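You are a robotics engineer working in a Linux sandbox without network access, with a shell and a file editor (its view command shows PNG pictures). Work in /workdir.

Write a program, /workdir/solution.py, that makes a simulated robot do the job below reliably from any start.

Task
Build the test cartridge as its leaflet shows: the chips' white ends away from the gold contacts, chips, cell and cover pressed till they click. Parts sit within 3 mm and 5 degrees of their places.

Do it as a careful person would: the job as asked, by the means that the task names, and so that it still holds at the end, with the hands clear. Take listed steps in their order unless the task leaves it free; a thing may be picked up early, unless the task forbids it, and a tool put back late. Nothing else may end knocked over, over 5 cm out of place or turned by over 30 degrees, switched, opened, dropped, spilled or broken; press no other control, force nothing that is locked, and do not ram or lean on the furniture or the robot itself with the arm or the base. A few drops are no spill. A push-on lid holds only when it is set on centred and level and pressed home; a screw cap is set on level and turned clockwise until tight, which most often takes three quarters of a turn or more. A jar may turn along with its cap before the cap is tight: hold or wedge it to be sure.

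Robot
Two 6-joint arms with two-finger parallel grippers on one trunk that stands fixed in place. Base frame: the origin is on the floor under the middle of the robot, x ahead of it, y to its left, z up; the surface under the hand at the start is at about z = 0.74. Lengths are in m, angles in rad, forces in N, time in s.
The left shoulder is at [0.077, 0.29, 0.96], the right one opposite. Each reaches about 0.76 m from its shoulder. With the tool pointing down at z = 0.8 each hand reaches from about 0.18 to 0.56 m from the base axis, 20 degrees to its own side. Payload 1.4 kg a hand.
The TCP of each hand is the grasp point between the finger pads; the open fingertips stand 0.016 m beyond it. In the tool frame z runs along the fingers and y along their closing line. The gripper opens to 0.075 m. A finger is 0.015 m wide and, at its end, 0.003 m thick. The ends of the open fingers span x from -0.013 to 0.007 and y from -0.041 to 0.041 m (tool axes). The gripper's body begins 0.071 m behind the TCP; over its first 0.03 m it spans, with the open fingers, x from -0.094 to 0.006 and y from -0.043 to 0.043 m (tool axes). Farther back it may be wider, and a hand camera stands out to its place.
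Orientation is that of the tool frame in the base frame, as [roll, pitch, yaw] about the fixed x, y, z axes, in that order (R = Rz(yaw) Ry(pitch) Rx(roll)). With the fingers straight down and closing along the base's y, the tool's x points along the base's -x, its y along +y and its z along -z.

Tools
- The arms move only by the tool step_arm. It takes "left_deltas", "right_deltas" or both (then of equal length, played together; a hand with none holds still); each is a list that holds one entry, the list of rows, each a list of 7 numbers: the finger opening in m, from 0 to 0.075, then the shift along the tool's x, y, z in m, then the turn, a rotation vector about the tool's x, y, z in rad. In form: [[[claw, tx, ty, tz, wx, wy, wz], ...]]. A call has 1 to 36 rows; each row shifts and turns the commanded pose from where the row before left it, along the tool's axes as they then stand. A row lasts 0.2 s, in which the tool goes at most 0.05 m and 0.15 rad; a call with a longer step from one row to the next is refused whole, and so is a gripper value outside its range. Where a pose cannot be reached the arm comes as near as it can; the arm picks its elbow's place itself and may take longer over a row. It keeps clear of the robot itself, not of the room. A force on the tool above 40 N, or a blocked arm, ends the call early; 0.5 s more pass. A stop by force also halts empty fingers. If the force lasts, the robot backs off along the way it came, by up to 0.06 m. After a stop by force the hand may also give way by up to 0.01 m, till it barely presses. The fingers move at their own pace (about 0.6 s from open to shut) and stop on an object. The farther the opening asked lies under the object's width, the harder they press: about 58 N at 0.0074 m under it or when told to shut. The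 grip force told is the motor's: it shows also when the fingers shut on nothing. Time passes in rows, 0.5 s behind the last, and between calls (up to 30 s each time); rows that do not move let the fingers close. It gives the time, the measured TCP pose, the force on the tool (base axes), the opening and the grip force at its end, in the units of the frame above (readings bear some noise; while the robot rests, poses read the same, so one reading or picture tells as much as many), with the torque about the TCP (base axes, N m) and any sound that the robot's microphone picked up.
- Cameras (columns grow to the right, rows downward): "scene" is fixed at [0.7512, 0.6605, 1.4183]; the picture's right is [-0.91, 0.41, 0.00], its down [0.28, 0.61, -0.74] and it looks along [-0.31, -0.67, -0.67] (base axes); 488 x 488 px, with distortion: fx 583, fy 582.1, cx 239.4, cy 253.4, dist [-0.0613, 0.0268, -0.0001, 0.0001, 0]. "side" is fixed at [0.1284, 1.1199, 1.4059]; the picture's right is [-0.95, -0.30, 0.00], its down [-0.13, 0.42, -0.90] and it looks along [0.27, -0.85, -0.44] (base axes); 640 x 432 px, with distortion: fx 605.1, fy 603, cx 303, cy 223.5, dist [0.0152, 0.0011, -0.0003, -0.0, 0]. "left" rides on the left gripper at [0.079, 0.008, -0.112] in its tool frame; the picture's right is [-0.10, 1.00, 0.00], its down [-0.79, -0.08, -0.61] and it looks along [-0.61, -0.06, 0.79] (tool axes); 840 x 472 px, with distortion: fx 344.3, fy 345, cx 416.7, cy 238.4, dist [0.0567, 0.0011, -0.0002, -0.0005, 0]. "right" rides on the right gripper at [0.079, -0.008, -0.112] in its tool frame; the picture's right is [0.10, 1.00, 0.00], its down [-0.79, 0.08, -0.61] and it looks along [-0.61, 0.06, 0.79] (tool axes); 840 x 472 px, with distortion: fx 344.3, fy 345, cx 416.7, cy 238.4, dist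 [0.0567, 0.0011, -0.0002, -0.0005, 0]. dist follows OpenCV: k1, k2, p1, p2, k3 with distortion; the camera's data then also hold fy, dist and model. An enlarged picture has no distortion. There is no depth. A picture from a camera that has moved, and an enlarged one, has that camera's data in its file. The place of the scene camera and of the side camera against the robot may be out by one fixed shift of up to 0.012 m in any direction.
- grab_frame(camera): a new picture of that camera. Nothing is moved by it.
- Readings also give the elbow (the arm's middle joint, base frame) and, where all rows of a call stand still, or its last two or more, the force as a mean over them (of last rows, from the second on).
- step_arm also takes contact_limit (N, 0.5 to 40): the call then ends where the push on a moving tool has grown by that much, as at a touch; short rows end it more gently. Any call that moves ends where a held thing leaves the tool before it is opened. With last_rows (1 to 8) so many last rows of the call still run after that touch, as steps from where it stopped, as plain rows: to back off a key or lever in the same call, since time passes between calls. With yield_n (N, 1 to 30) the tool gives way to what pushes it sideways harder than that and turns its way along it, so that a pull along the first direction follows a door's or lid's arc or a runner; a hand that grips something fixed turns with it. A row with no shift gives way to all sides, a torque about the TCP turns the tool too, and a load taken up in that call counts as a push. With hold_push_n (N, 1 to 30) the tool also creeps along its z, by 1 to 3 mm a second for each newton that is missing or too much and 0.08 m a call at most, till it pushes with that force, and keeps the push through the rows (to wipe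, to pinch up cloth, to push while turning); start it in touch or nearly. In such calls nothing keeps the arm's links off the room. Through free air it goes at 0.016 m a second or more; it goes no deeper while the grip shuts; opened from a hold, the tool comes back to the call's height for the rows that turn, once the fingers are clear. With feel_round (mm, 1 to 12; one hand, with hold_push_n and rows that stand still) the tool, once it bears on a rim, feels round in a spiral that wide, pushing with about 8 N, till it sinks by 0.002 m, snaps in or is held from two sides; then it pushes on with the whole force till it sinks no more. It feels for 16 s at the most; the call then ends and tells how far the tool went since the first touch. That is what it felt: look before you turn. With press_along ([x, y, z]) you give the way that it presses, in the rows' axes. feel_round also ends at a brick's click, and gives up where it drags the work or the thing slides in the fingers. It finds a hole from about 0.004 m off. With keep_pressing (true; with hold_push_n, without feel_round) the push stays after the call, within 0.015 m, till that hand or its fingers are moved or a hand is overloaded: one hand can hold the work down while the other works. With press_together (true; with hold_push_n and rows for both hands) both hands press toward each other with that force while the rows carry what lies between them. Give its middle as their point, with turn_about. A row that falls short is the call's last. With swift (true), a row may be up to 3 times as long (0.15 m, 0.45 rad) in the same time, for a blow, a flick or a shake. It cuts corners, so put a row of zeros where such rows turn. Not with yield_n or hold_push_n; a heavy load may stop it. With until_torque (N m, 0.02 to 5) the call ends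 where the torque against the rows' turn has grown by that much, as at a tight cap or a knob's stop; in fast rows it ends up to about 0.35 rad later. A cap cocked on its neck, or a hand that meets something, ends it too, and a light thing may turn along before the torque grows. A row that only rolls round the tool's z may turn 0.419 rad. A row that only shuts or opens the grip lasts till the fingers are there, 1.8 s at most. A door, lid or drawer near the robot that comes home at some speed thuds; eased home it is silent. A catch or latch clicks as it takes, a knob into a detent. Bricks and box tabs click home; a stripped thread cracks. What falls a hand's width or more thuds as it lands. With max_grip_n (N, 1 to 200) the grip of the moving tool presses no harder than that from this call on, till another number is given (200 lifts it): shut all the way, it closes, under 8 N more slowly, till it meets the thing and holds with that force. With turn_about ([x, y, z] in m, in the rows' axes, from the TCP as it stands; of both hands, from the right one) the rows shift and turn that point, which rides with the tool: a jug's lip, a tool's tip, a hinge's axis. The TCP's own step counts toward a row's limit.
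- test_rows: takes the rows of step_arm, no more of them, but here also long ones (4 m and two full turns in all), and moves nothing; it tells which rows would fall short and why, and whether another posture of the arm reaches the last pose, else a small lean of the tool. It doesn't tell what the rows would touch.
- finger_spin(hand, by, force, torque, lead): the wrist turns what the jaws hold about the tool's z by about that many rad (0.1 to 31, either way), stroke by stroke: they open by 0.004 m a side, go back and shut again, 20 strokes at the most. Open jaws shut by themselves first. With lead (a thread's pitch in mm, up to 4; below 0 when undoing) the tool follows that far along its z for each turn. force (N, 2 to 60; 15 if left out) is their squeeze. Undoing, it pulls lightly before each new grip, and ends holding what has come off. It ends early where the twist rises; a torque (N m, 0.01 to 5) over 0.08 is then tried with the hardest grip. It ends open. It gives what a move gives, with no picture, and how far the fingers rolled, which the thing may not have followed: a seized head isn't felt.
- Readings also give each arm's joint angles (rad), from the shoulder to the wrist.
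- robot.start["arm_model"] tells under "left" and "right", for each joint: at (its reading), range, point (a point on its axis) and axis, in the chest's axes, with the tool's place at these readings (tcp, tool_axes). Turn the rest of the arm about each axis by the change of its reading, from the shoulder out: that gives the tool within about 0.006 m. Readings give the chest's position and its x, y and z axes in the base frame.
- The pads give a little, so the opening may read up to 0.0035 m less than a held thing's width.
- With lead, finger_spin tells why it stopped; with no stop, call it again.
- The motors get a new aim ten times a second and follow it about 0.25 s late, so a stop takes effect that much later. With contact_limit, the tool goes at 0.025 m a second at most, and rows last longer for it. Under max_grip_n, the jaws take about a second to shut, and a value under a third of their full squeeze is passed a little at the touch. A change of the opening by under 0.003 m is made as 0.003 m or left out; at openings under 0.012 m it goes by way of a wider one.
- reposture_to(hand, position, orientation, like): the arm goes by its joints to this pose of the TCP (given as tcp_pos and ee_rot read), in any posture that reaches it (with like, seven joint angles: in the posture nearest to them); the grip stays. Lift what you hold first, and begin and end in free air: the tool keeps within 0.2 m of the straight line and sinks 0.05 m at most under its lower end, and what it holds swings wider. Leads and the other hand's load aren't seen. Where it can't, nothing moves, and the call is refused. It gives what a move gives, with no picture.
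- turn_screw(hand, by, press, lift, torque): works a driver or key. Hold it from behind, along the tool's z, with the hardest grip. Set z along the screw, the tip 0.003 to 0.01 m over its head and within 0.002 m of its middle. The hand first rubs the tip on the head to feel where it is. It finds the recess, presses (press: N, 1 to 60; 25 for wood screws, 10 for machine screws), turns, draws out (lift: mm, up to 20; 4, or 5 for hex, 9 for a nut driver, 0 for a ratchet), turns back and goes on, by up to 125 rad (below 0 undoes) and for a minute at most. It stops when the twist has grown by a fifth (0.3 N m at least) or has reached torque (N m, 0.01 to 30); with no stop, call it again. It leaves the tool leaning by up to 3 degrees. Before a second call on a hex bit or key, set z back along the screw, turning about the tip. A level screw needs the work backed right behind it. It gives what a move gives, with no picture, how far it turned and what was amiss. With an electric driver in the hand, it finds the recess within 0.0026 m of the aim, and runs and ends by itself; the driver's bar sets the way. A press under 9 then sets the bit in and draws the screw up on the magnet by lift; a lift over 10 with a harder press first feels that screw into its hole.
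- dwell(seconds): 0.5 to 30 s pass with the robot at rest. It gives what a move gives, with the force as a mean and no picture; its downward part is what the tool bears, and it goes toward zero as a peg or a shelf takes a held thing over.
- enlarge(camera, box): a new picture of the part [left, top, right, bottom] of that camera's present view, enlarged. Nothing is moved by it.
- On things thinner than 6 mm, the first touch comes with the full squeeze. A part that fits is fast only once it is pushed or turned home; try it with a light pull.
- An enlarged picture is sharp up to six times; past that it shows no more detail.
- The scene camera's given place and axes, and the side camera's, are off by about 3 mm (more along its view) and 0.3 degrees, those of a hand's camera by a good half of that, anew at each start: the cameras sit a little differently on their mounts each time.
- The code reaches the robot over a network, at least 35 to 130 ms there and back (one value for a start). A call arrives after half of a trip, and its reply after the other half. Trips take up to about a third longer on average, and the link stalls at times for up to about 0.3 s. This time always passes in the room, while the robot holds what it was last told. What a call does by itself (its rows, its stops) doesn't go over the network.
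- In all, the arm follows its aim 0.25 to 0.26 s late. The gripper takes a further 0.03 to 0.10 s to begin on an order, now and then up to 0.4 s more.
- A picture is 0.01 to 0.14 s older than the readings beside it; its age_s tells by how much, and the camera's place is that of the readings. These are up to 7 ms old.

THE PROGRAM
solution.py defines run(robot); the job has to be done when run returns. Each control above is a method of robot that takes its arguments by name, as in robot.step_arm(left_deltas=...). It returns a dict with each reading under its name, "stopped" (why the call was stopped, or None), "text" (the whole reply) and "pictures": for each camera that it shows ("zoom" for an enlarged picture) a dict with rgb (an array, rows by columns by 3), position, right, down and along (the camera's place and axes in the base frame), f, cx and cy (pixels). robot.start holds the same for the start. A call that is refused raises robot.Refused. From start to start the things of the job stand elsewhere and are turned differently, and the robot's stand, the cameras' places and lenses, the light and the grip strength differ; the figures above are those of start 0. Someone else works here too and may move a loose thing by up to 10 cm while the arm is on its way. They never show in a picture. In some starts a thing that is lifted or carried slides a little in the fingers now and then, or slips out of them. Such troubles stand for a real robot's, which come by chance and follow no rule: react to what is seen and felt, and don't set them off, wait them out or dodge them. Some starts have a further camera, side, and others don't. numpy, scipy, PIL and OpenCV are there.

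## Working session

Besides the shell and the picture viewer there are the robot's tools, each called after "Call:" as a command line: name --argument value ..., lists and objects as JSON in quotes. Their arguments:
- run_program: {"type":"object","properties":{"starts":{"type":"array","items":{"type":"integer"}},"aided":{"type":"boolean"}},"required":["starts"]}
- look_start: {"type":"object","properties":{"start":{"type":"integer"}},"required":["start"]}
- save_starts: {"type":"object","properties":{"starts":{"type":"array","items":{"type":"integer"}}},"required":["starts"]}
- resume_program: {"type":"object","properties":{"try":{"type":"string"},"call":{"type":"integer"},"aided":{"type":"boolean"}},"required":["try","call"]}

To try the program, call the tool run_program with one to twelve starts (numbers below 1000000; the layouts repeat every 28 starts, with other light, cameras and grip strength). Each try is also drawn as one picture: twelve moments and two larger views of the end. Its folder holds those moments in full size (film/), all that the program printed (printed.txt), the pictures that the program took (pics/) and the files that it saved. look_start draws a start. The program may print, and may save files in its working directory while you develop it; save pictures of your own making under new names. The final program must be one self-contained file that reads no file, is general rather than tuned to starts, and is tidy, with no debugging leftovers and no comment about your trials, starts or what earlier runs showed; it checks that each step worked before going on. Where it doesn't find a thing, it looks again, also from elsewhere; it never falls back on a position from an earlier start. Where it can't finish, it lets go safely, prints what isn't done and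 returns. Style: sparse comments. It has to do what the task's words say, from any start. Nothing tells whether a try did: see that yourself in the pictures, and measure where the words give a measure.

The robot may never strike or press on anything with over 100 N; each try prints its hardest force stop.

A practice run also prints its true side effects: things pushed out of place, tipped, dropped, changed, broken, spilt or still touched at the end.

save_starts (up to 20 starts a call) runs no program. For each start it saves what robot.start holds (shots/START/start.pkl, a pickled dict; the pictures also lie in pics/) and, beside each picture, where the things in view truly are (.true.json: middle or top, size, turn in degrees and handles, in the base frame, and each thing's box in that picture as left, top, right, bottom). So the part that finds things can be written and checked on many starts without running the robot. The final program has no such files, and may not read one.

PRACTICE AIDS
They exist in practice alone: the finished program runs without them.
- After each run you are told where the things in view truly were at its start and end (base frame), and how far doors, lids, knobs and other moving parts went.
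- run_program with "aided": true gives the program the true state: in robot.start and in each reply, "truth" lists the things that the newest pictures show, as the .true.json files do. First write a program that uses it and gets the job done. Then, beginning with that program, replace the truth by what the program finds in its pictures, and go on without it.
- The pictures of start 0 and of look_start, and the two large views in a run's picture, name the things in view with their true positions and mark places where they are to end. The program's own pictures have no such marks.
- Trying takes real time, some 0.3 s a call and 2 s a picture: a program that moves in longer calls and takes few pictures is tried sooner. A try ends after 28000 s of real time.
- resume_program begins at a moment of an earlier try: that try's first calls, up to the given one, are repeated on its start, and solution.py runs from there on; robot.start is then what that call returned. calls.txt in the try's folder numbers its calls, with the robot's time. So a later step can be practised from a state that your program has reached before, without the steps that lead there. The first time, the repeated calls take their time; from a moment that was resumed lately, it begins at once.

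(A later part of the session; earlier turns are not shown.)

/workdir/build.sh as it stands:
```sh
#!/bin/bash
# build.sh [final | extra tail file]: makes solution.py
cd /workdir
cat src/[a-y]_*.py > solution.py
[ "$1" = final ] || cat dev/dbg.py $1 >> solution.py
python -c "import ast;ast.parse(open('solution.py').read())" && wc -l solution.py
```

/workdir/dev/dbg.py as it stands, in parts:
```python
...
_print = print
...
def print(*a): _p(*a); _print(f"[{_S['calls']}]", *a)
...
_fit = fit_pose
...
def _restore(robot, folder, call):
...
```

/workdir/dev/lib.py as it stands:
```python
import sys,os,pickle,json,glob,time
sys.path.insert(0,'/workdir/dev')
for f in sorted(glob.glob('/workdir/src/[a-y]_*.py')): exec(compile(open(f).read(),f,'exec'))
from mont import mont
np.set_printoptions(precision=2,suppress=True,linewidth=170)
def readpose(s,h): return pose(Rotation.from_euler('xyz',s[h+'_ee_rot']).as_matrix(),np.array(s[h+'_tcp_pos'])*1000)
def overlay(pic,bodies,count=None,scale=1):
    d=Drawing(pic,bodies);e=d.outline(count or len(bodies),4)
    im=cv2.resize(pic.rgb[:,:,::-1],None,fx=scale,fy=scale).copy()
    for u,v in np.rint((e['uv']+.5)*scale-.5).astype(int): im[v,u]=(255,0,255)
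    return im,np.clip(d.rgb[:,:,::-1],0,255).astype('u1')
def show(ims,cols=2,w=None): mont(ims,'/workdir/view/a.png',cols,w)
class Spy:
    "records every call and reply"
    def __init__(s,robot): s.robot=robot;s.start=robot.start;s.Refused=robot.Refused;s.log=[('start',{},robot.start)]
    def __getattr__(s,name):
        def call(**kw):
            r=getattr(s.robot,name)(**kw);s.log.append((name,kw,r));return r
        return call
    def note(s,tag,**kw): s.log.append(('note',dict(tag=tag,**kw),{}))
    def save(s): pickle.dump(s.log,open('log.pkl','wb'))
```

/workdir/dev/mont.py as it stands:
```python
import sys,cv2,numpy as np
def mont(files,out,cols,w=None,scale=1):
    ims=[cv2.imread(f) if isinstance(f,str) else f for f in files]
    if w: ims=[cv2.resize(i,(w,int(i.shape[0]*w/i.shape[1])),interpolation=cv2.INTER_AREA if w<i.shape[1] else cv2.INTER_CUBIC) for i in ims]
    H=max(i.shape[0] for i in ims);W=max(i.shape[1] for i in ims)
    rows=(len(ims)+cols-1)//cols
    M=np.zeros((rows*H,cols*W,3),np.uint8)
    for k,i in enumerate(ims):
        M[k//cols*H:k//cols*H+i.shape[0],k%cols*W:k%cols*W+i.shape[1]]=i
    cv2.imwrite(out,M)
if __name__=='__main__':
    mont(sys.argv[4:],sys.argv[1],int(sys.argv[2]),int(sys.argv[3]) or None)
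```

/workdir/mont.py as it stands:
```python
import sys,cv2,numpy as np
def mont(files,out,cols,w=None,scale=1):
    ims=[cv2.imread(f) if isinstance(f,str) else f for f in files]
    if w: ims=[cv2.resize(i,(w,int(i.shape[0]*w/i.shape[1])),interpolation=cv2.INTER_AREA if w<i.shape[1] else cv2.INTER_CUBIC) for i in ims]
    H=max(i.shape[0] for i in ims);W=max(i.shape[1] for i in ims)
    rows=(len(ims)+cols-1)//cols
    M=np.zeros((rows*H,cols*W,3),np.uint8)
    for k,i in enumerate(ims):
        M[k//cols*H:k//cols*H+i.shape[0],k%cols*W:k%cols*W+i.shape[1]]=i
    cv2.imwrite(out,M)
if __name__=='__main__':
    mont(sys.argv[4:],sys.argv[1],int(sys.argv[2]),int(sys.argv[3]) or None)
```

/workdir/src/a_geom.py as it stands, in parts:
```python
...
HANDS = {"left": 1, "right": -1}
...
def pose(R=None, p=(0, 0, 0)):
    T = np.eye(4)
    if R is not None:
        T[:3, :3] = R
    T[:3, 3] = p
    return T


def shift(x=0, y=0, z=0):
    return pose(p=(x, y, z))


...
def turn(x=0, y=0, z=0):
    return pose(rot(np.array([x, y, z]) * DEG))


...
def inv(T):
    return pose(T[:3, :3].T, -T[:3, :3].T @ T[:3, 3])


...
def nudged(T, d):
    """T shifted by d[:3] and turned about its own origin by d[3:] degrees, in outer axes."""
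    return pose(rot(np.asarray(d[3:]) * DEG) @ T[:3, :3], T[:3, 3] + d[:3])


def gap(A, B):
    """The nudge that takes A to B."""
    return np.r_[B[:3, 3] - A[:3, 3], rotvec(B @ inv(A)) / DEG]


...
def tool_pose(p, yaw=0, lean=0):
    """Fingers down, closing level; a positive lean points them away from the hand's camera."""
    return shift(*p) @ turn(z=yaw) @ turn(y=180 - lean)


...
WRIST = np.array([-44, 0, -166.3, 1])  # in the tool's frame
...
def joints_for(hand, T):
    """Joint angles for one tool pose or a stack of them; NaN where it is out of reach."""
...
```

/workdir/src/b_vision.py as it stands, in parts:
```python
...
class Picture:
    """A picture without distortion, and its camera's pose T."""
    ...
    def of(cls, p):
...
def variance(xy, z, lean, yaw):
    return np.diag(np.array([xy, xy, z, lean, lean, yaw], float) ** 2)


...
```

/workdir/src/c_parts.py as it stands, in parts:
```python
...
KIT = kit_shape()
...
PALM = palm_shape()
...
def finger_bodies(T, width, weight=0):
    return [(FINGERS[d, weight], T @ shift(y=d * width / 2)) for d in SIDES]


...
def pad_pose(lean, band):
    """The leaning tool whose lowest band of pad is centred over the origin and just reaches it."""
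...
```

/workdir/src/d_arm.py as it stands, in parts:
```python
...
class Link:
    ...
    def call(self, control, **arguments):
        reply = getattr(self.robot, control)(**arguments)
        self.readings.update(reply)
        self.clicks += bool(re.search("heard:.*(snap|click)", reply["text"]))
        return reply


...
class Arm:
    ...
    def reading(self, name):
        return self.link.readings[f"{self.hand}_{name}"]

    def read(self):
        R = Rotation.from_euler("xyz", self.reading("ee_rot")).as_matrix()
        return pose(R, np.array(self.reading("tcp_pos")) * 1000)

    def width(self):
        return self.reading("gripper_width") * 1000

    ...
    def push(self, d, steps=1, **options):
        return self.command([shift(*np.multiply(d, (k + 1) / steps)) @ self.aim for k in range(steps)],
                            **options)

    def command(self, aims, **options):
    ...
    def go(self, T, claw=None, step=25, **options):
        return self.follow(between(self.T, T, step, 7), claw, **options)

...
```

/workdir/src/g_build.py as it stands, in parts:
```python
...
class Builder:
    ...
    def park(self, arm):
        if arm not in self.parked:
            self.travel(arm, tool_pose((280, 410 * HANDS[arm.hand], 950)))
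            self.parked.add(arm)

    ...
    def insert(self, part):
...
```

Call:
resume_program --try "026_start10" --call 17

```text
start 10: the program ran to its end; ended at 29 s after 5 calls; force stops 0; side effects: none; picture: runs/027_start10/film.png
truly, at the start (base frame, m): cartridge board middle [0.573, 0.205, 0.767], turned -90.0 degrees; program chip middle [0.517, 0.198, 0.756], turned 44.0 degrees; picture chip middle [0.387, 0.095, 0.745], turned 2.0 degrees; memory chip middle [0.429, 0.217, 0.756], turned -158.0 degrees; logic chip middle [0.48, -0.105, 0.763], turned -90.0 degrees; coin cell middle [0.48, -0.175, 0.763], turned -90.0 degrees; cartridge cover middle [0.573, -0.165, 0.761], turned -90.0 degrees
truly, at the end (base frame, m): cartridge board middle [0.573, 0.205, 0.767], turned -90.0 degrees; program chip middle [0.517, 0.198, 0.756], turned 44.0 degrees; picture chip middle [0.387, 0.095, 0.745], turned 2.0 degrees; memory chip middle [0.429, 0.217, 0.756], turned -158.0 degrees; logic chip middle [0.48, -0.105, 0.763], turned -90.0 degrees; coin cell middle [0.48, -0.175, 0.763], turned -90.0 degrees; cartridge cover middle [0.573, -0.165, 0.761], turned -90.0 degrees; cartridge kit board middle [0.525, 0.02, 0.751], turned -90.0 degrees; cartridge bottom shell middle [0.51, 0.02, 0.757], turned -90.0 degrees; cartridge leaflet middle [0.751, -0.008, 0.873], turned -88.0 degrees; pen pot middle [0.92, 0.41, 0.789], turned 90.0 degrees; mug middle [0.87, 0.54, 0.787], turned 130.0 degrees
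time_s: 25.5
left_tcp_pos: [0.5922, 0.1907, 0.8254]
left_ee_rot: [3.075, 0.412, 1.557]
left_wrist_force: [-11.5, 1.2, -0.8]
left_ft_torque: [-0.03, -0.44, 0.02]
left_gripper_width: 0.0477
left_grip_force: 0.2
left_joint angles: [0.157, 1.204, 0.0, 0.553, 1.251, 1.175, -1.386]
left_elbow: [0.3231, 0.2581, 1.0551]
right_tcp_pos: [0.2792, -0.4103, 0.9498]
right_ee_rot: [3.14, 0.0, -3.14]
right_wrist_force: [0.6, -0.5, -0.3]
right_ft_torque: [0.0, -0.02, 0.01]
right_gripper_width: 0.075
right_grip_force: 0.0
right_joint angles: [-0.398, 0.059, 0.0, 1.885, 1.197, 1.569, -0.4]
right_elbow: [0.093, -0.314, 1.224]
left joints allow a turn about the tool's z of: [0.524, -0.175]
chest position: [0.0001, 0.0002, 0.9601]
chest axes: [[1.0, 0.0, 0.0], [0.0, 1.0, 0.0], [0.0, 0.0, 1.0]]
time_s: 28.6
left_tcp_pos: [0.5931, 0.1911, 0.8255]
left_ee_rot: [3.072, 0.412, 1.556]
left_wrist_force: [-10.7, 0.8, -1.5]
left_mean force: [-11.18, 0.47, -1.27]
left_ft_torque: [-0.04, -0.48, 0.05]
left_gripper_width: 0.0477
left_grip_force: 0.0
left_joint angles: [0.157, 1.206, 0.0, 0.548, 1.251, 1.175, -1.388]
left_elbow: [0.323, 0.258, 1.0541]
right_tcp_pos: [0.2792, -0.4103, 0.9498]
right_ee_rot: [3.14, 0.0, -3.14]
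right_wrist_force: [0.1, -0.3, -0.9]
right_mean force: [0.96, -0.62, -0.03]
right_ft_torque: [-0.04, -0.01, 0.0]
right_gripper_width: 0.075
right_grip_force: 0.1
right_joint angles: [-0.398, 0.059, 0.0, 1.885, 1.197, 1.569, -0.4]
right_elbow: [0.093, -0.314, 1.224]
chest position: [0.0001, 0.0002, 0.9601]
chest axes: [[1.0, 0.0, 0.0], [0.0, 1.0, 0.0], [0.0, 0.0, 1.0]]
```

```bash
cd /workdir && ls runs/027_start10/pics/*.png; rm -f view/a.png; python mont.py view/a.png 2 700 $(ls runs/027_start10/pics/*.png | tail -4)
```

```text
runs/027_start10/pics/022_scene.png
runs/027_start10/pics/023_side.png
runs/027_start10/pics/024_left.png
runs/027_start10/pics/026_left.png
```

View /workdir/view/a.png

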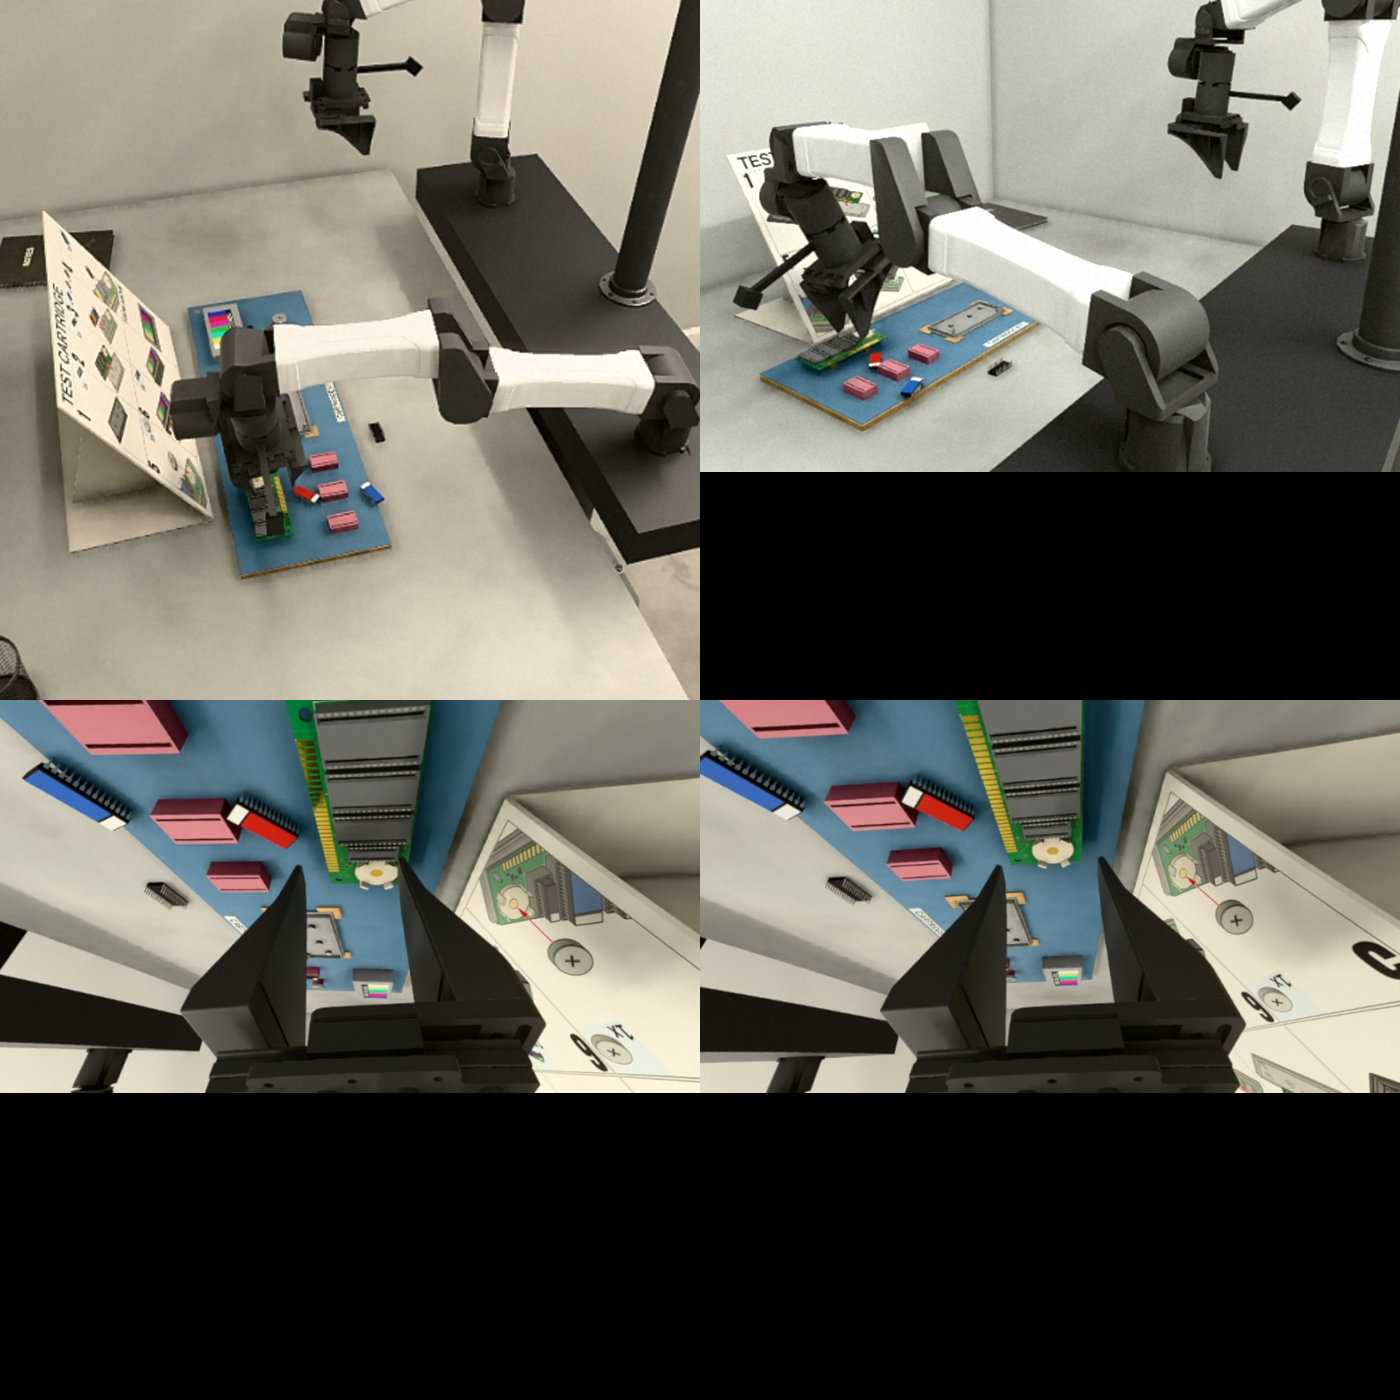

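```bash
cd /workdir && cat dev/t_res.py; cat > dev/tail_probe.py <<'EOF'
def run(robot):
    b = _restore(robot, '026_start10', 16); b.link.readings.update(robot.start); arm = b.arms['left']; sc = b.scene
    shots = []
    for k in range(14):
        r = b.link.call('grab_frame', camera='left'); shots.append((r['time_s'], r['pictures']['left'], arm.read(), arm.reading('joint angles')))
        if k > 7: b.link.call('dwell', seconds=0.6)
    T = nudged(arm.read(), [-29, 5, -25, 0, 9, 0])
    for t, p, R, q in shots:
        pic = Picture.of(p); pic.T = T @ arm.mount
        arm.T = T
        B = [(s, inv(T) @ at) for s, at in [(KIT, sc.kit)] + [(p.kind.shape, p.T) for p in sc.parts]]
        f = _fit([pic], B, T, variance(20, 20, 5, 5), finger_bodies(T, arm.width()) + [(PALM, T)], (20, 10, 5, 2, 1))
        T = T @ inv(f.T) @ T
        _print(t, p['age_s'], gap(R, T), '%.2f' % f.score, R[:3, 3], q.__repr__())
EOF
./build.sh dev/tail_probe.py
```

```text
def run(robot):
    b = _restore(robot, FOLDER, CALL)
    b.prepare = lambda: None
    _B = Builder
    globals()['Builder'] = lambda robot: b
    try: _run(robot)
    finally: globals()['Builder'] = _B; _p('real %.0f' % (_time.time() - _S['t0']))
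2105 solution.py
```

Call:
resume_program --try "026_start10" --call 17

```text
start 10: the program crashed; ended at 26 s after 1 calls; force stops 0; side effects: none; picture: runs/028_start10/film.png
truly, at the start (base frame, m): cartridge board middle [0.573, 0.205, 0.767], turned -90.0 degrees; program chip middle [0.517, 0.198, 0.756], turned 44.0 degrees; picture chip middle [0.387, 0.095, 0.745], turned 2.0 degrees; memory chip middle [0.429, 0.217, 0.756], turned -158.0 degrees; logic chip middle [0.48, -0.105, 0.763], turned -90.0 degrees; coin cell middle [0.48, -0.175, 0.763], turned -90.0 degrees; cartridge cover middle [0.573, -0.165, 0.761], turned -90.0 degrees
truly, at the end (base frame, m): cartridge board middle [0.573, 0.205, 0.767], turned -90.0 degrees; program chip middle [0.517, 0.198, 0.756], turned 44.0 degrees; picture chip middle [0.387, 0.095, 0.745], turned 2.0 degrees; memory chip middle [0.429, 0.217, 0.756], turned -158.0 degrees; logic chip middle [0.48, -0.105, 0.763], turned -90.0 degrees; coin cell middle [0.48, -0.175, 0.763], turned -90.0 degrees; cartridge cover middle [0.573, -0.165, 0.761], turned -90.0 degrees; cartridge kit board middle [0.525, 0.02, 0.751], turned -90.0 degrees; cartridge bottom shell middle [0.51, 0.02, 0.757], turned -90.0 degrees; cartridge leaflet middle [0.751, -0.008, 0.873], turned -88.0 degrees; pen pot middle [0.92, 0.41, 0.789], turned 90.0 degrees
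Traceback (most recent call last):
  File "solution.py", line 2096, in run
    r = b.link.call('grab_frame', camera='left'); shots.append((r['time_s'], r['pictures']['left'], arm.read(), arm.reading('joint angles')))
                                                                ~^^^^^^^^^^
KeyError: 'time_s'
```

```bash
cd /workdir && sed -i "s/shots.append((r\['time_s'\]/shots.append((r.get('time_s', r['text'][:200])/" dev/tail_probe.py && ./build.sh dev/tail_probe.py
```

```text
2105 solution.py
```

Call:
resume_program --try "026_start10" --call 17

```text
start 10: the program ran to its end; ended at 35 s after 20 calls; force stops 0; side effects: none; picture: runs/029_start10/film.png
truly, at the start (base frame, m): cartridge board middle [0.573, 0.205, 0.767], turned -90.0 degrees; program chip middle [0.517, 0.198, 0.756], turned 44.0 degrees; picture chip middle [0.387, 0.095, 0.745], turned 2.0 degrees; memory chip middle [0.429, 0.217, 0.756], turned -158.0 degrees; logic chip middle [0.48, -0.105, 0.763], turned -90.0 degrees; coin cell middle [0.48, -0.175, 0.763], turned -90.0 degrees; cartridge cover middle [0.573, -0.165, 0.761], turned -90.0 degrees
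truly, at the end (base frame, m): cartridge board middle [0.573, 0.205, 0.767], turned -90.0 degrees; program chip middle [0.517, 0.198, 0.756], turned 44.0 degrees; picture chip middle [0.387, 0.095, 0.745], turned 2.0 degrees; memory chip middle [0.429, 0.217, 0.756], turned -158.0 degrees; logic chip middle [0.48, -0.105, 0.763], turned -90.0 degrees; coin cell middle [0.48, -0.175, 0.763], turned -90.0 degrees; cartridge cover middle [0.573, -0.165, 0.761], turned -90.0 degrees; cartridge kit board middle [0.525, 0.02, 0.751], turned -90.0 degrees; cartridge bottom shell middle [0.51, 0.02, 0.757], turned -90.0 degrees; cartridge leaflet middle [0.751, -0.008, 0.873], turned -88.0 degrees; pen pot middle [0.92, 0.41, 0.789], turned 90.0 degrees; mug middle [0.87, 0.54, 0.787], turned 130.0 degrees
taken 0.082 [-32.5   8.7 -29.7   1.5   9.8  -1. ] 0.79 [592.2 190.7 825.4] [0.157, 1.204, 0.0, 0.553, 1.251, 1.175, -1.386]
taken 0.089 [-30.1   8.8 -26.9   1.4   9.1  -1. ] 0.78 [592.2 190.7 825.4] [0.157, 1.204, 0.0, 0.553, 1.251, 1.175, -1.386]
taken 0.086 [-27.4   8.4 -23.6   1.2   8.3  -1. ] 0.79 [592.2 190.7 825.4] [0.157, 1.204, 0.0, 0.553, 1.251, 1.175, -1.386]
taken 0.093 [-25.    8.1 -20.5   1.1   7.5  -1. ] 0.80 [592.2 190.7 825.4] [0.157, 1.204, 0.0, 0.553, 1.251, 1.175, -1.386]
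taken 0.08 [-22.5   7.7 -17.4   0.9   6.8  -1. ] 0.82 [592.2 190.7 825.4] [0.157, 1.204, 0.0, 0.553, 1.251, 1.175, -1.386]
taken 0.077 [-20.1   7.4 -14.1   0.9   6.   -1. ] 0.82 [592.2 190.7 825.4] [0.157, 1.204, 0.0, 0.553, 1.251, 1.175, -1.386]
taken 0.084 [-17.8   7.  -11.    0.7   5.3  -1. ] 0.82 [592.2 190.7 825.4] [0.157, 1.204, 0.0, 0.553, 1.251, 1.175, -1.386]
taken 0.091 [-16.    6.8  -8.4   0.6   4.7  -1. ] 0.83 [592.2 190.7 825.4] [0.157, 1.204, 0.0, 0.553, 1.251, 1.175, -1.386]
taken 0.078 [-15.9   6.7  -8.4   0.6   4.7  -1. ] 0.83 [592.2 190.7 825.4] [0.157, 1.204, 0.0, 0.553, 1.251, 1.175, -1.386]
taken 0.108 [-17.    6.4  -8.6   0.6   4.8  -1. ] 0.83 [593.4 191.1 825.6] [0.157, 1.206, 0.0, 0.548, 1.251, 1.175, -1.388]
taken 0.105 [-17.    6.4  -8.6   0.6   4.8  -1. ] 0.83 [593.4 191.1 825.6] [0.157, 1.206, 0.0, 0.548, 1.251, 1.175, -1.388]
taken 0.092 [-17.1   6.5  -8.6   0.6   4.8  -1. ] 0.83 [593.5 191.1 825.6] [0.157, 1.206, 0.0, 0.548, 1.251, 1.175, -1.388]
taken 0.103 [-17.    6.6  -8.6   0.6   4.8  -1. ] 0.83 [593.5 191.1 825.6] [0.157, 1.206, 0.0, 0.548, 1.251, 1.175, -1.388]
taken 0.08 [-17.    6.6  -8.7   0.6   4.8  -0.9] 0.83 [593.5 191.1 825.6] [0.157, 1.206, 0.0, 0.548, 1.251, 1.175, -1.388]
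```

```bash
cd /workdir && grep -c DWELL runs/02[56]*/log.txt | tr '\n' ' '; grep -h "real " runs/026*/log.txt; cat > dev/tail_probe.py <<'EOF'
def run(robot):
    b = _restore(robot, '026_start10', 16); b.link.readings.update(robot.start); arm = b.arms['left']; sc = b.scene
    arm.aim = arm.read()
    E = [np.array([-17, 6.5, -8.6, .6, 4.8, -1])]
    def meas(tag, n=3):
        shots = [b.link.call('grab_frame', camera='left')['pictures']['left'] for k in range(n)]
        for p in shots:
            R = Picture.of(p).T @ inv(inv(readpose0) @ arm.camera.first.T)
            T = nudged(R, E[0]); pic = Picture.of(p); pic.T = T @ arm.mount
            B = [(s, inv(T) @ at) for s, at in [(KIT, sc.kit)] + [(p.kind.shape, p.T) for p in sc.parts]]
            f = _fit([pic], B, T, variance(20, 20, 5, 5), finger_bodies(T, arm.width()) + [(PALM, T)], (40, 20, 10, 5, 2, 1))
            T = T @ inv(f.T) @ T; E[0] = gap(R, T)
            _print(tag, gap(R, T), '%.2f' % f.score, R[:3, 3], arm.reading('joint angles'), arm.reading('wrist_force'))
    s = b.link.robot.start; readpose0 = pose(Rotation.from_euler('xyz', s['left_ee_rot']).as_matrix(), np.array(s['left_tcp_pos']) * 1000)
    b.link.call('dwell', seconds=3); meas('rest', 1)
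    for d in (-30, 30, -90, 90):
        arm.push([d, 0, 0], 3); meas(d); b.link.call('dwell', seconds=3); meas('rest', 1)
EOF
./build.sh dev/tail_probe.py
```

```text
runs/025_start1/log.txt:0 runs/025_start3/log.txt:0 runs/025_start4/log.txt:0 runs/025_start5/log.txt:0 runs/025_start7/log.txt:0 runs/025_start8/log.txt:0 runs/026_start10/log.txt:0 runs/026_start17/log.txt:0 runs/026_start2/log.txt:0 runs/026_start20/log.txt:0 runs/026_start3/log.txt:0 runs/026_start9/log.txt:0 [ 78] real 175 {'step_arm': 80, 'enlarge': 43, 'grab_frame': 20} cpu 26
[513] real 1170 {'step_arm': 682, 'enlarge': 300, 'grab_frame': 65} cpu 119
[341] real 743 {'step_arm': 451, 'enlarge': 181, 'grab_frame': 39} cpu 66
[295] real 568 {'step_arm': 342, 'enlarge': 141, 'grab_frame': 36} cpu 45
[410] real 813 {'step_arm': 496, 'enlarge': 203, 'grab_frame': 50} cpu 62
[299] real 609 {'step_arm': 367, 'enlarge': 148, 'grab_frame': 38} cpu 50
2108 solution.py
```

Call:
resume_program --try "026_start10" --call 17

```text
start 10: the program ran to its end; ended at 54 s after 26 calls; force stops 0; side effects: none; picture: runs/030_start10/film.png
truly, at the start (base frame, m): cartridge board middle [0.573, 0.205, 0.767], turned -90.0 degrees; program chip middle [0.517, 0.198, 0.756], turned 44.0 degrees; picture chip middle [0.387, 0.095, 0.745], turned 2.0 degrees; memory chip middle [0.429, 0.217, 0.756], turned -158.0 degrees; logic chip middle [0.48, -0.105, 0.763], turned -90.0 degrees; coin cell middle [0.48, -0.175, 0.763], turned -90.0 degrees; cartridge cover middle [0.573, -0.165, 0.761], turned -90.0 degrees
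truly, at the end (base frame, m): cartridge board middle [0.573, 0.205, 0.767], turned -90.0 degrees; program chip middle [0.517, 0.198, 0.756], turned 44.0 degrees; picture chip middle [0.387, 0.095, 0.745], turned 2.0 degrees; memory chip middle [0.429, 0.217, 0.756], turned -158.0 degrees; logic chip middle [0.48, -0.105, 0.763], turned -90.0 degrees; coin cell middle [0.48, -0.175, 0.763], turned -90.0 degrees; cartridge cover middle [0.573, -0.165, 0.761], turned -90.0 degrees; cartridge kit board middle [0.525, 0.02, 0.751], turned -90.0 degrees; cartridge bottom shell middle [0.51, 0.02, 0.757], turned -90.0 degrees; cartridge leaflet middle [0.751, -0.008, 0.873], turned -88.0 degrees; pen pot middle [0.92, 0.41, 0.789], turned 90.0 degrees
rest [-18.2   7.3  -8.7   0.8   4.7  -0.9] 0.83 [594.6 190.2 825.7] [0.157, 1.206, 0.0, 0.548, 1.251, 1.175, -1.388] [-11.3, 0.3, -1.3]
-30 [22.4  4.1 23.5  0.1 -1.  -0.7] 0.82 [547.1 193.5 821.1] [0.164, 0.99, 0.0, 0.974, 1.114, 1.173, -1.379] [9.8, -0.4, -0.1]
-30 [23.6  3.9 25.   0.  -1.5 -0.7] 0.83 [546.6 193.6 820.7] [0.164, 0.99, 0.0, 0.974, 1.114, 1.173, -1.379] [9.8, -0.4, -0.1]
-30 [23.8  3.8 26.3  0.  -1.7 -0.7] 0.83 [548.  193.4 823.1] [0.164, 0.99, 0.0, 0.974, 1.114, 1.173, -1.379] [9.8, -0.4, -0.1]
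rest [16.6 -4.9 50.9  1.5 -0.5  0.8] 0.12 [549.5 192.9 823.7] [0.166, 0.983, 0.0, 0.984, 1.098, 1.173, -1.379] [7.1, -0.5, -0.1]
30 [ 3.4  1.3 39.4  6.1  3.2  3. ] 0.11 [584.  191.2 827.3] [0.157, 1.196, 0.0, 0.565, 1.286, 1.173, -1.384] [-9.1, 1.5, -0.1]
30 [ 1.3  1.9 30.4  4.9  5.3  2.3] 0.11 [585.2 191.  827.1] [0.157, 1.196, 0.0, 0.565, 1.286, 1.173, -1.384] [-9.1, 1.5, -0.1]
30 [ 30.6 -10.5  48.8   6.5   8.   -0.3] 0.09 [588.4 190.3 827.2] [0.157, 1.196, 0.0, 0.565, 1.286, 1.173, -1.384] [-9.1, 1.5, -0.1]
rest [ 36.  -19.6  44.5   4.7   4.7  -3.7] 0.10 [590.7 190.  826.1] [0.157, 1.199, 0.0, 0.56, 1.258, 1.173, -1.384] [-10.5, 1.1, -1.0]
-90 [41.6  1.  27.   0.2 -0.9 -0.6] 0.82 [487.1 192.  824.2] [0.19, 0.721, 0.0, 1.45, 0.892, 1.173, -1.353] [6.8, -0.1, -0.7]
-90 [42.   0.9 28.7  0.1 -1.5 -0.7] 0.82 [486.8 192.1 824.5] [0.19, 0.721, 0.0, 1.45, 0.892, 1.173, -1.353] [6.8, -0.1, -0.7]
-90 [42.9  0.7 31.8 -0.  -2.3 -0.6] 0.82 [486.5 192.1 824.6] [0.19, 0.721, 0.0, 1.45, 0.892, 1.173, -1.353] [6.8, -0.1, -0.7]
rest [13.4  1.6 54.7  1.  -3.4 -0.5] 0.08 [489.  191.9 825.9] [0.19, 0.717, 0.0, 1.456, 0.885, 1.173, -1.353] [6.3, -0.8, -1.8]
90 [-0.1 16.6 63.6  4.7 -2.1  3.7] 0.09 [584.2 190.6 826.1] [0.159, 1.197, 0.0, 0.564, 1.283, 1.173, -1.382] [-6.9, 0.9, 0.6]
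90 [ 1.1 37.6 42.   5.5  0.5 -4.2] 0.13 [584.5 190.4 826.4] [0.159, 1.197, 0.0, 0.564, 1.283, 1.173, -1.382] [-6.9, 0.9, 0.6]
90 [-4.8 48.8 44.   4.4 -1.  -3.1] 0.13 [584.4 191.  826. ] [0.159, 1.197, 0.0, 0.564, 1.283, 1.173, -1.382] [-6.9, 0.9, 0.6]
rest [-17.4   7.1  -8.3   1.    4.8  -0.9] 0.83 [591.1 189.8 825.3] [0.159, 1.201, 0.0, 0.559, 1.257, 1.173, -1.384] [-11.3, 0.1, -1.2]
```

```bash
cd /workdir && ls runs/030_start10/pics/*left.png | tr '\n' ' '; rm -f view/a.png; python mont.py view/a.png 4 420 $(ls runs/030_start10/pics/*left.png | tail -17)
```

```text
runs/030_start10/pics/024_left.png runs/030_start10/pics/027_left.png runs/030_start10/pics/028_left.png runs/030_start10/pics/029_left.png runs/030_start10/pics/031_left.png runs/030_start10/pics/034_left.png runs/030_start10/pics/035_left.png runs/030_start10/pics/036_left.png runs/030_start10/pics/038_left.png runs/030_start10/pics/041_left.png runs/030_start10/pics/042_left.png runs/030_start10/pics/043_left.png runs/030_start10/pics/045_left.png runs/030_start10/pics/048_left.png runs/030_start10/pics/049_left.png runs/030_start10/pics/050_left.png runs/030_start10/pics/052_left.png 
```

View /workdir/view/a.png

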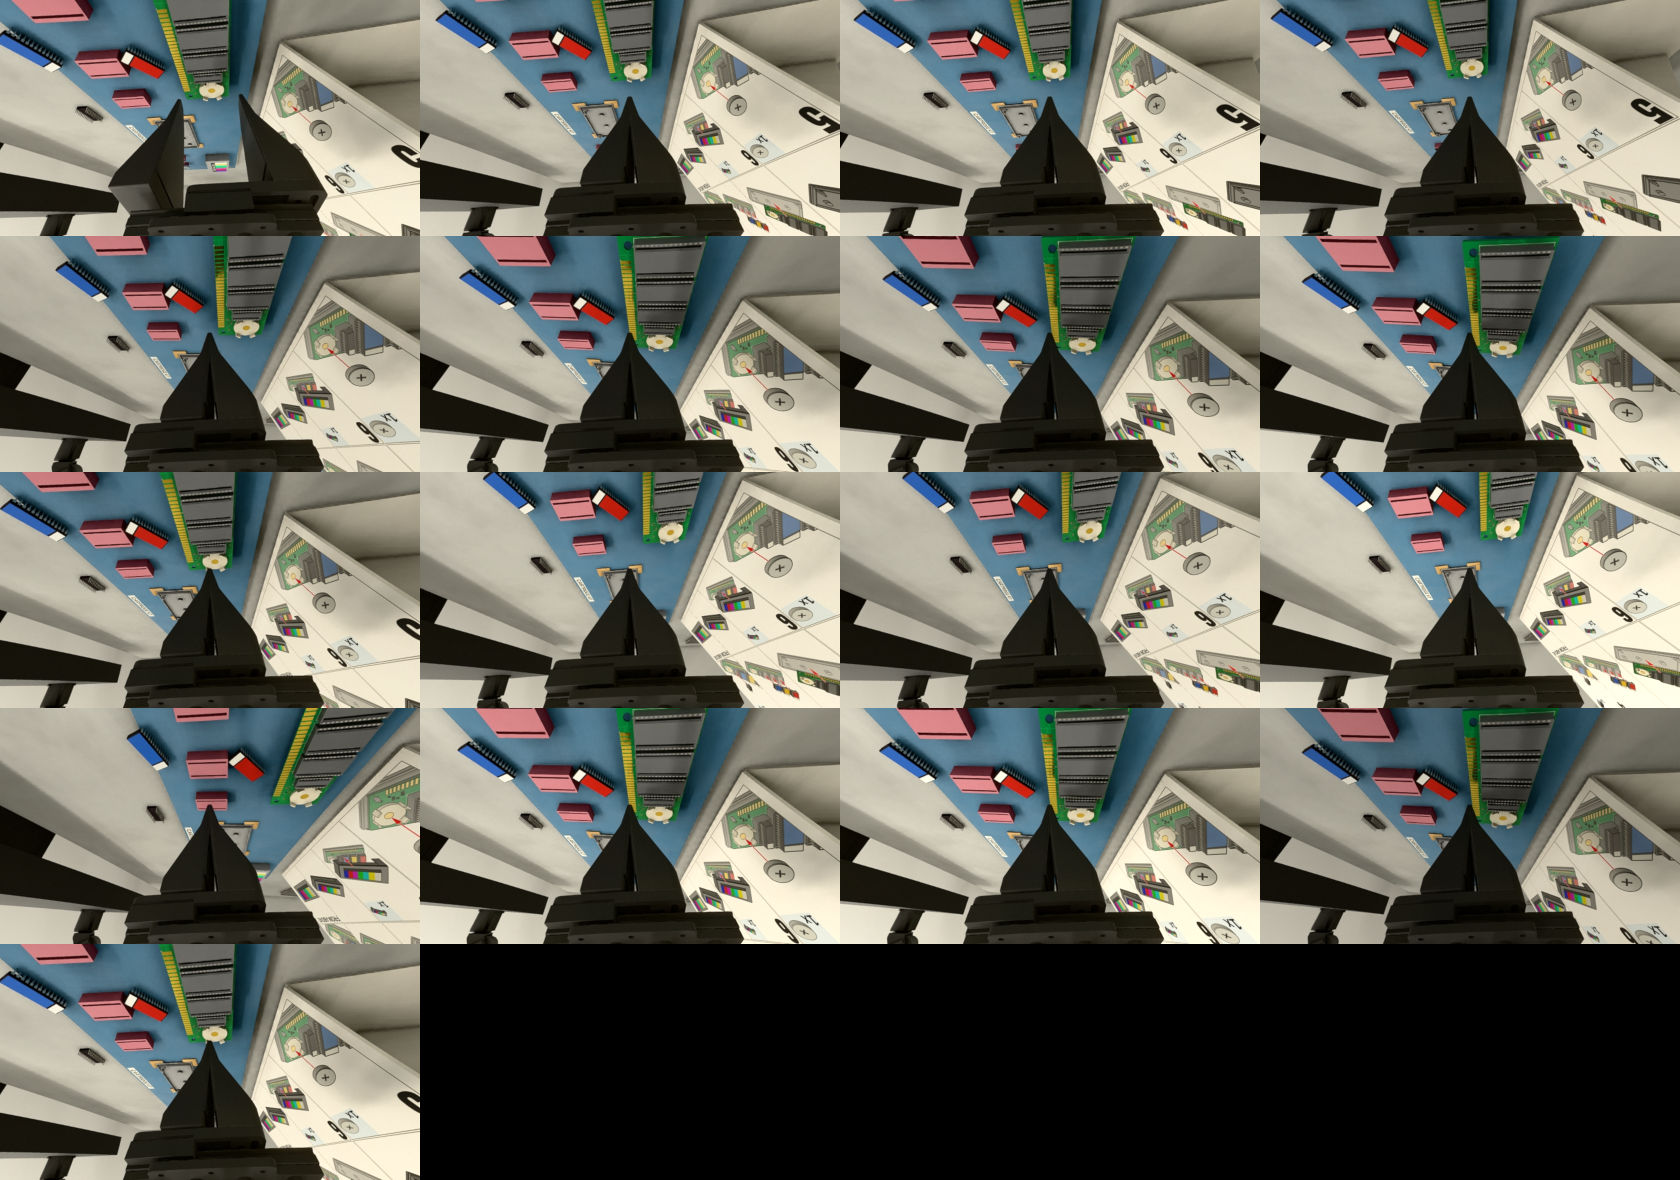

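```bash
cd /workdir && cat > dev/tail_probe.py <<'EOF'
def run(robot):
    b = Builder(robot); arm = b.arms['right']; b.park(b.arms['left'])
    def say(tag, r):
        _print(tag, 'aim', arm.aim[:3, 3], 'gap', gap(arm.aim, arm.read()), arm.reading('joint angles'), r['stopped'], [k for k in r if not k.startswith(('left', 'right', 'chest'))],
               [l for l in r['text'].split('\n') if not l.startswith(('left_', 'right_', 'chest', 'time'))])
    say('a', arm.go(tool_pose((450, -200, 900))))
    for k in range(4): say('out', arm.push([50, 0, 0], 2))
    say('still', arm.push([0, 0, 0], 2))
    for k in range(4): say('in', arm.push([-50, 0, 0], 2))
    say('outin', arm.command([shift(x=x) @ arm.aim for x in (40, 80, 120, 160, 200, 160, 120, 80, 40, 0)]))
    say('spin', arm.command([arm.aim @ turn(z=a) for a in range(10, 181, 10)]))
    say('back', arm.command([arm.aim @ turn(z=-a) for a in range(10, 181, 10)]))
    say('spin2', arm.command([arm.aim @ turn(z=-a) for a in list(range(10, 181, 10)) + list(range(170, -1, -10))][:18]))
    say('back', arm.command([arm.aim @ turn(z=a) for a in range(10, 181, 10)]))
EOF
./build.sh dev/tail_probe.py
```

```text
2105 solution.py
```

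Call:
run_program --starts '[0]'

```text
start 0: the program ran to its end; ended at 42 s after 16 calls; force stops 0; side effects: none; picture: runs/031_start0/film.png
truly, at the start (base frame, m): cartridge board middle [0.573, 0.205, 0.767], turned -90.0 degrees; program chip middle [0.508, 0.334, 0.745], turned 136.0 degrees; picture chip middle [0.398, -0.062, 0.745], turned -159.0 degrees; memory chip middle [0.401, 0.173, 0.745], turned 10.0 degrees; logic chip middle [0.48, -0.105, 0.763], turned -90.0 degrees; coin cell middle [0.48, -0.175, 0.763], turned -90.0 degrees; cartridge cover middle [0.591, -0.155, 0.761], turned -45.0 degrees; cartridge bottom shell middle [0.51, 0.02, 0.757], turned -90.0 degrees; cartridge kit board middle [0.525, 0.02, 0.751], turned -90.0 degrees
truly, at the end (base frame, m): cartridge board middle [0.573, 0.205, 0.767], turned -90.0 degrees; program chip middle [0.508, 0.334, 0.745], turned 136.0 degrees; picture chip middle [0.398, -0.062, 0.745], turned -159.0 degrees; memory chip middle [0.401, 0.173, 0.745], turned 10.0 degrees; logic chip middle [0.48, -0.105, 0.763], turned -90.0 degrees; coin cell middle [0.48, -0.175, 0.763], turned -90.0 degrees; cartridge cover middle [0.591, -0.155, 0.761], turned -45.0 degrees; cartridge bottom shell middle [0.51, 0.02, 0.757], turned -90.0 degrees; cartridge kit board middle [0.525, 0.02, 0.751], turned -90.0 degrees
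's z of: [1.92, -2.269]"]
in aim [ 600.  -200.1  900. ] gap [-141.8    1.5   -4.3    0.2   -0.4   -0.1] [0.225, 0.752, 0.0, 1.124, 1.258, 1.569, 0.227] None ['stopped', 'text', 'time_s', 'pictures'] ["right joints allow a turn about the tool's z of: [1.745, -2.269]"]
in aim [ 550.  -200.1  900. ] gap [-142.     1.3   -4.4    0.2   -0.5   -0.1] [0.251, 0.538, 0.0, 1.475, 1.119, 1.569, 0.255] None ['stopped', 'text', 'time_s', 'pictures'] ["right joints allow a turn about the tool's z of: [1.745, -2.443]"]
in aim [ 500. -200.  900.] gap [-140.7    1.1   -5.2    0.3   -0.6   -0.1] [0.284, 0.361, 0.0, 1.737, 1.033, 1.569, 0.288] None ['stopped', 'text', 'time_s', 'pictures'] ["right joints allow a turn about the tool's z of: [1.745, -2.443]"]
in aim [ 450. -200.  900.] gap [-141.5    1.7   -5.6    0.3   -0.5   -0.2] [0.333, 0.188, 0.0, 1.963, 0.981, 1.569, 0.337] None ['stopped', 'text', 'time_s', 'pictures'] ["right joints allow a turn about the tool's z of: [1.745, -2.443]"]
outin aim [ 450. -200.  900.] gap [-141.3   -0.3   -4.9    0.3   -0.5   -0.2] [0.328, 0.185, 0.0, 1.963, 0.983, 1.569, 0.332] None ['stopped', 'text', 'time_s', 'pictures'] ["right joints allow a turn about the tool's z of: [1.745, -2.443]"]
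spin aim [ 450. -200.  900.] gap [-141.5   -1.1   -5.2   -0.2   -0.7   75.6] [0.232, -0.056, 0.0, 2.227, 0.958, 1.569, 2.054] None ['stopped', 'text', 'time_s', 'pictures'] ['right hand out of reach, approached as far as the arm can: row 22 (row 22: joint 6 at its end (1 is at the shoulder); short by 0.002 m and 0.087 rad)', "right joints allow a turn about the tool's z of: [0.0, -4.363]"]
back aim [ 450. -200.  900.] gap [-141.8   -1.1   -6.1   -0.2   -0.6   75.2] [0.501, 0.138, 0.0, 2.025, 0.969, 1.573, -0.813] None ['stopped', 'text', 'time_s', 'pictures'] ["right joints allow a turn about the tool's z of: [3.142, -1.222]"]
spin2 aim [ 450. -200.  900.] gap [-143.3    1.4   -5.6    0.5   -0.5  -31.4] [0.538, -0.058, 0.0, 2.229, 0.958, 1.571, -2.056] None ['stopped', 'text', 'time_s', 'pictures'] ['right hand out of reach, approached as far as the arm can: row 16 (row 16: joint 6 at its end (1 is at the shoulder); short by 0.001 m and 0.087 rad)', "right joints allow a turn about the tool's z of: [4.363, 0.0]"]
back aim [ 450. -200.  900.] gap [-143.4    2.    -6.4    0.3   -0.5  -31. ] [0.272, 0.136, 0.0, 2.028, 0.967, 1.571, 0.813] None ['stopped', 'text', 'time_s', 'pictures'] ["right joints allow a turn about the tool's z of: [1.222, -3.142]"]
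```

```bash
cd /workdir && head -7 runs/031_start0/printed.txt | cut -c1-520
```

```text
a aim [ 450. -200.  900.] gap [-0.7 -0.8  0.6  0.2 -0.3  0. ] [0.225, 0.709, 0.0, 1.18, 1.248, 1.569, 0.225] None ['stopped', 'text', 'time_s', 'pictures'] ["right joints allow a turn about the tool's z of: [1.745, -2.269]"]
out aim [ 500. -200.  900.] gap [ 5.1  2.6 -2.6  0.3 -1.3 -0.1] [0.206, 1.023, 0.0, 0.627, 1.471, 1.571, 0.209] None ['stopped', 'text', 'time_s', 'pictures'] ["right joints allow a turn about the tool's z of: [1.92, -2.269]"]
out aim [ 550.  -200.1  900. ] gap [-31.    3.3  -2.9   0.9  -3.8  -0.2] [0.201, 1.052, 0.0, 0.562, 1.459, 1.569, 0.206] None ['stopped', 'text', 'time_s', 'pictures'] ['right hand out of reach, approached as far as the arm can: row 1 (row 1: joint 4 at its end (1 is at the shoulder); short by 0.018 m and 0.0 rad)', "right joints allow a turn about the tool's z of: [1.92, -2.269]"]
out aim [ 600.  -200.1  900. ] gap [-73.5   4.5  -4.2   1.2  -5.2  -0.2] [0.201, 1.073, 0.0, 0.525, 1.45, 1.569, 0.206] None ['stopped', 'text', 'time_s', 'pictures'] ['right hand out of reach, approached as far as the arm can: row 1 (row 1: joint 4 at its end (1 is at the shoulder); short by 0.025 m and 0.0 rad)', "right joints allow a turn about the tool's z of: [1.92, -2.269]"]
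out aim [ 650.  -200.1  900. ] gap [-121.6    4.4   -5.8    1.2   -5.4   -0.2] [0.201, 1.082, 0.0, 0.515, 1.447, 1.571, 0.204] None ['stopped', 'text', 'time_s', 'pictures'] ['right hand out of reach, approached as far as the arm can: row 1 (row 1: joint 4 at its end (1 is at the shoulder); short by 0.024 m and 0.0 rad)', "right joints allow a turn about the tool's z of: [1.92, -2.269]"]
still aim [ 650.  -200.1  900. ] gap [-122.     4.2   -6.4    1.2   -5.3   -0.2] [0.201, 1.082, 0.0, 0.518, 1.449, 1.569, 0.204] None ['stopped', 'text', 'time_s', 'pictures'] ["right joints allow a turn about the tool's z of: [1.92, -2.269]"]
in aim [ 600.  -200.1  900. ] gap [-141.8    1.5   -4.3    0.2   -0.4   -0.1] [0.225, 0.752, 0.0, 1.124, 1.258, 1.569, 0.227] None ['stopped', 'text', 'time_s', 'pictures'] ["right joints allow a turn about the tool's z of: [1.745, -2.269]"]
```

```bash
cd /tmp && cat > t4.py <<'EOF'
import sys;sys.path.insert(0,'/workdir/dev')
from lib import *
R=pose(Rotation.from_euler('xyz',[3.072, 0.412, 1.556]).as_matrix(),[593.5,191.1,825.6])
print(joints_for('left',R), joints_for('left',nudged(R,[-12.5,6.5,-8.6,.6,4.8,-1])))
def slack(T,hand='left'):
    s=HANDS[hand];z=T[:3,2];w=T[:3]@WRIST-[60,300*s,960];sw=np.arctan2(w[1],w[0]);pitch=np.arctan2(-z[0]*np.cos(sw)-z[1]*np.sin(sw),-z[2])
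    return 264+np.hypot(245,60)-np.hypot(np.hypot(w[0],w[1])-20+74*np.sin(pitch),w[2]+74*np.cos(pitch))
print(slack(R),slack(nudged(R,[-12.5,6.5,-8.6,.6,4.8,-1])))
for y in (105,205,305):
  for sk,ro in ((0,0),(14,0),(-14,0),(0,5),(0,-5)):
    print(y,sk,ro,[ (int(slack(T)),int(slack(shift(z=35)@T))) for yaw in (-90,90) for lean in (-20,5,20,35,45) for T in [shift(577,y,767)@turn(z=yaw+sk)@turn(x=ro*np.sign(yaw))@pad_pose(lean,3.5)]])
for q3 in (.5,.6,.72,.92,1.2): print(q3, 264+np.hypot(245,60)-np.sqrt(264**2+245**2+60**2+2*264*np.hypot(245,60)*np.cos(q3-.24)))
EOF
python t4.py
```

```text
[ 0.16  1.21  0.54  1.25  1.17 -1.39] [ 0.15   nan   nan   nan  1.17 -1.42]
5.804773619573268 -0.9935418998935575
105 0 0 [(-73, -76), (-28, -33), (-6, -11), (12, 6), (21, 17), (13, 10), (-13, -18), (-37, -42), (-66, -71), (-89, -92)]
105 14 0 [(-97, -100), (-33, -38), (3, -2), (37, 32), (58, 54), (43, 39), (-8, -13), (-46, -51), (-87, -91), (-115, -118)]
105 -14 0 [(-45, -49), (-23, -28), (-16, -22), (-15, -20), (-19, -23), (-16, -20), (-18, -23), (-27, -32), (-41, -46), (-55, -59)]
105 0 5 [(-90, -93), (-49, -54), (-27, -33), (-9, -14), (0, -3), (-5, -9), (-34, -39), (-57, -62), (-84, -88), (-105, -107)]
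105 0 -5 [(-56, -59), (-7, -13), (15, 9), (33, 28), (41, 37), (33, 29), (8, 2), (-16, -22), (-48, -53), (-73, -76)]
205 0 0 [(-27, -30), (1, -3), (12, 6), (17, 12), (17, 13), (17, 13), (9, 4), (-3, -9), (-22, -27), (-39, -43)]
205 14 0 [(-53, -57), (-3, -8), (23, 17), (45, 40), (57, 53), (48, 44), (14, 9), (-13, -18), (-46, -50), (-70, -73)]
205 -14 0 [(2, -1), (7, 1), (1, -3), (-9, -14), (-21, -25), (-12, -16), (4, -1), (7, 1), (4, 0), (-2, -6)]
205 0 5 [(-45, -48), (-19, -25), (-9, -15), (-3, -8), (-3, -7), (-2, -6), (-12, -17), (-24, -30), (-42, -47), (-57, -60)]
205 0 -5 [(-8, -12), (23, 17), (35, 29), (39, 34), (38, 33), (37, 33), (32, 26), (18, 12), (-2, -7), (-21, -25)]
305 0 0 [(4, 0), (14, 8), (12, 6), (4, 0), (-5, -9), (1, -1), (14, 8), (13, 7), (6, 1), (-2, -6)]
305 14 0 [(-24, -28), (9, 3), (23, 17), (32, 26), (34, 30), (32, 28), (19, 13), (3, -2), (-19, -24), (-38, -41)]
305 -14 0 [(34, 30), (19, 14), (2, -3), (-21, -26), (-40, -44), (-26, -30), (8, 3), (24, 18), (34, 29), (37, 33)]
305 0 5 [(-15, -18), (-7, -13), (-9, -15), (-16, -21), (-24, -28), (-17, -21), (-8, -13), (-8, -14), (-14, -19), (-21, -25)]
305 0 -5 [(23, 20), (37, 31), (35, 29), (25, 20), (14, 10), (21, 17), (36, 30), (36, 30), (28, 22), (17, 13)]
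0.5 4.3538175492297455
0.6 8.336167748313756
0.72 14.788691205544183
0.92 29.53652834875828
1.2 58.30553623118607
```

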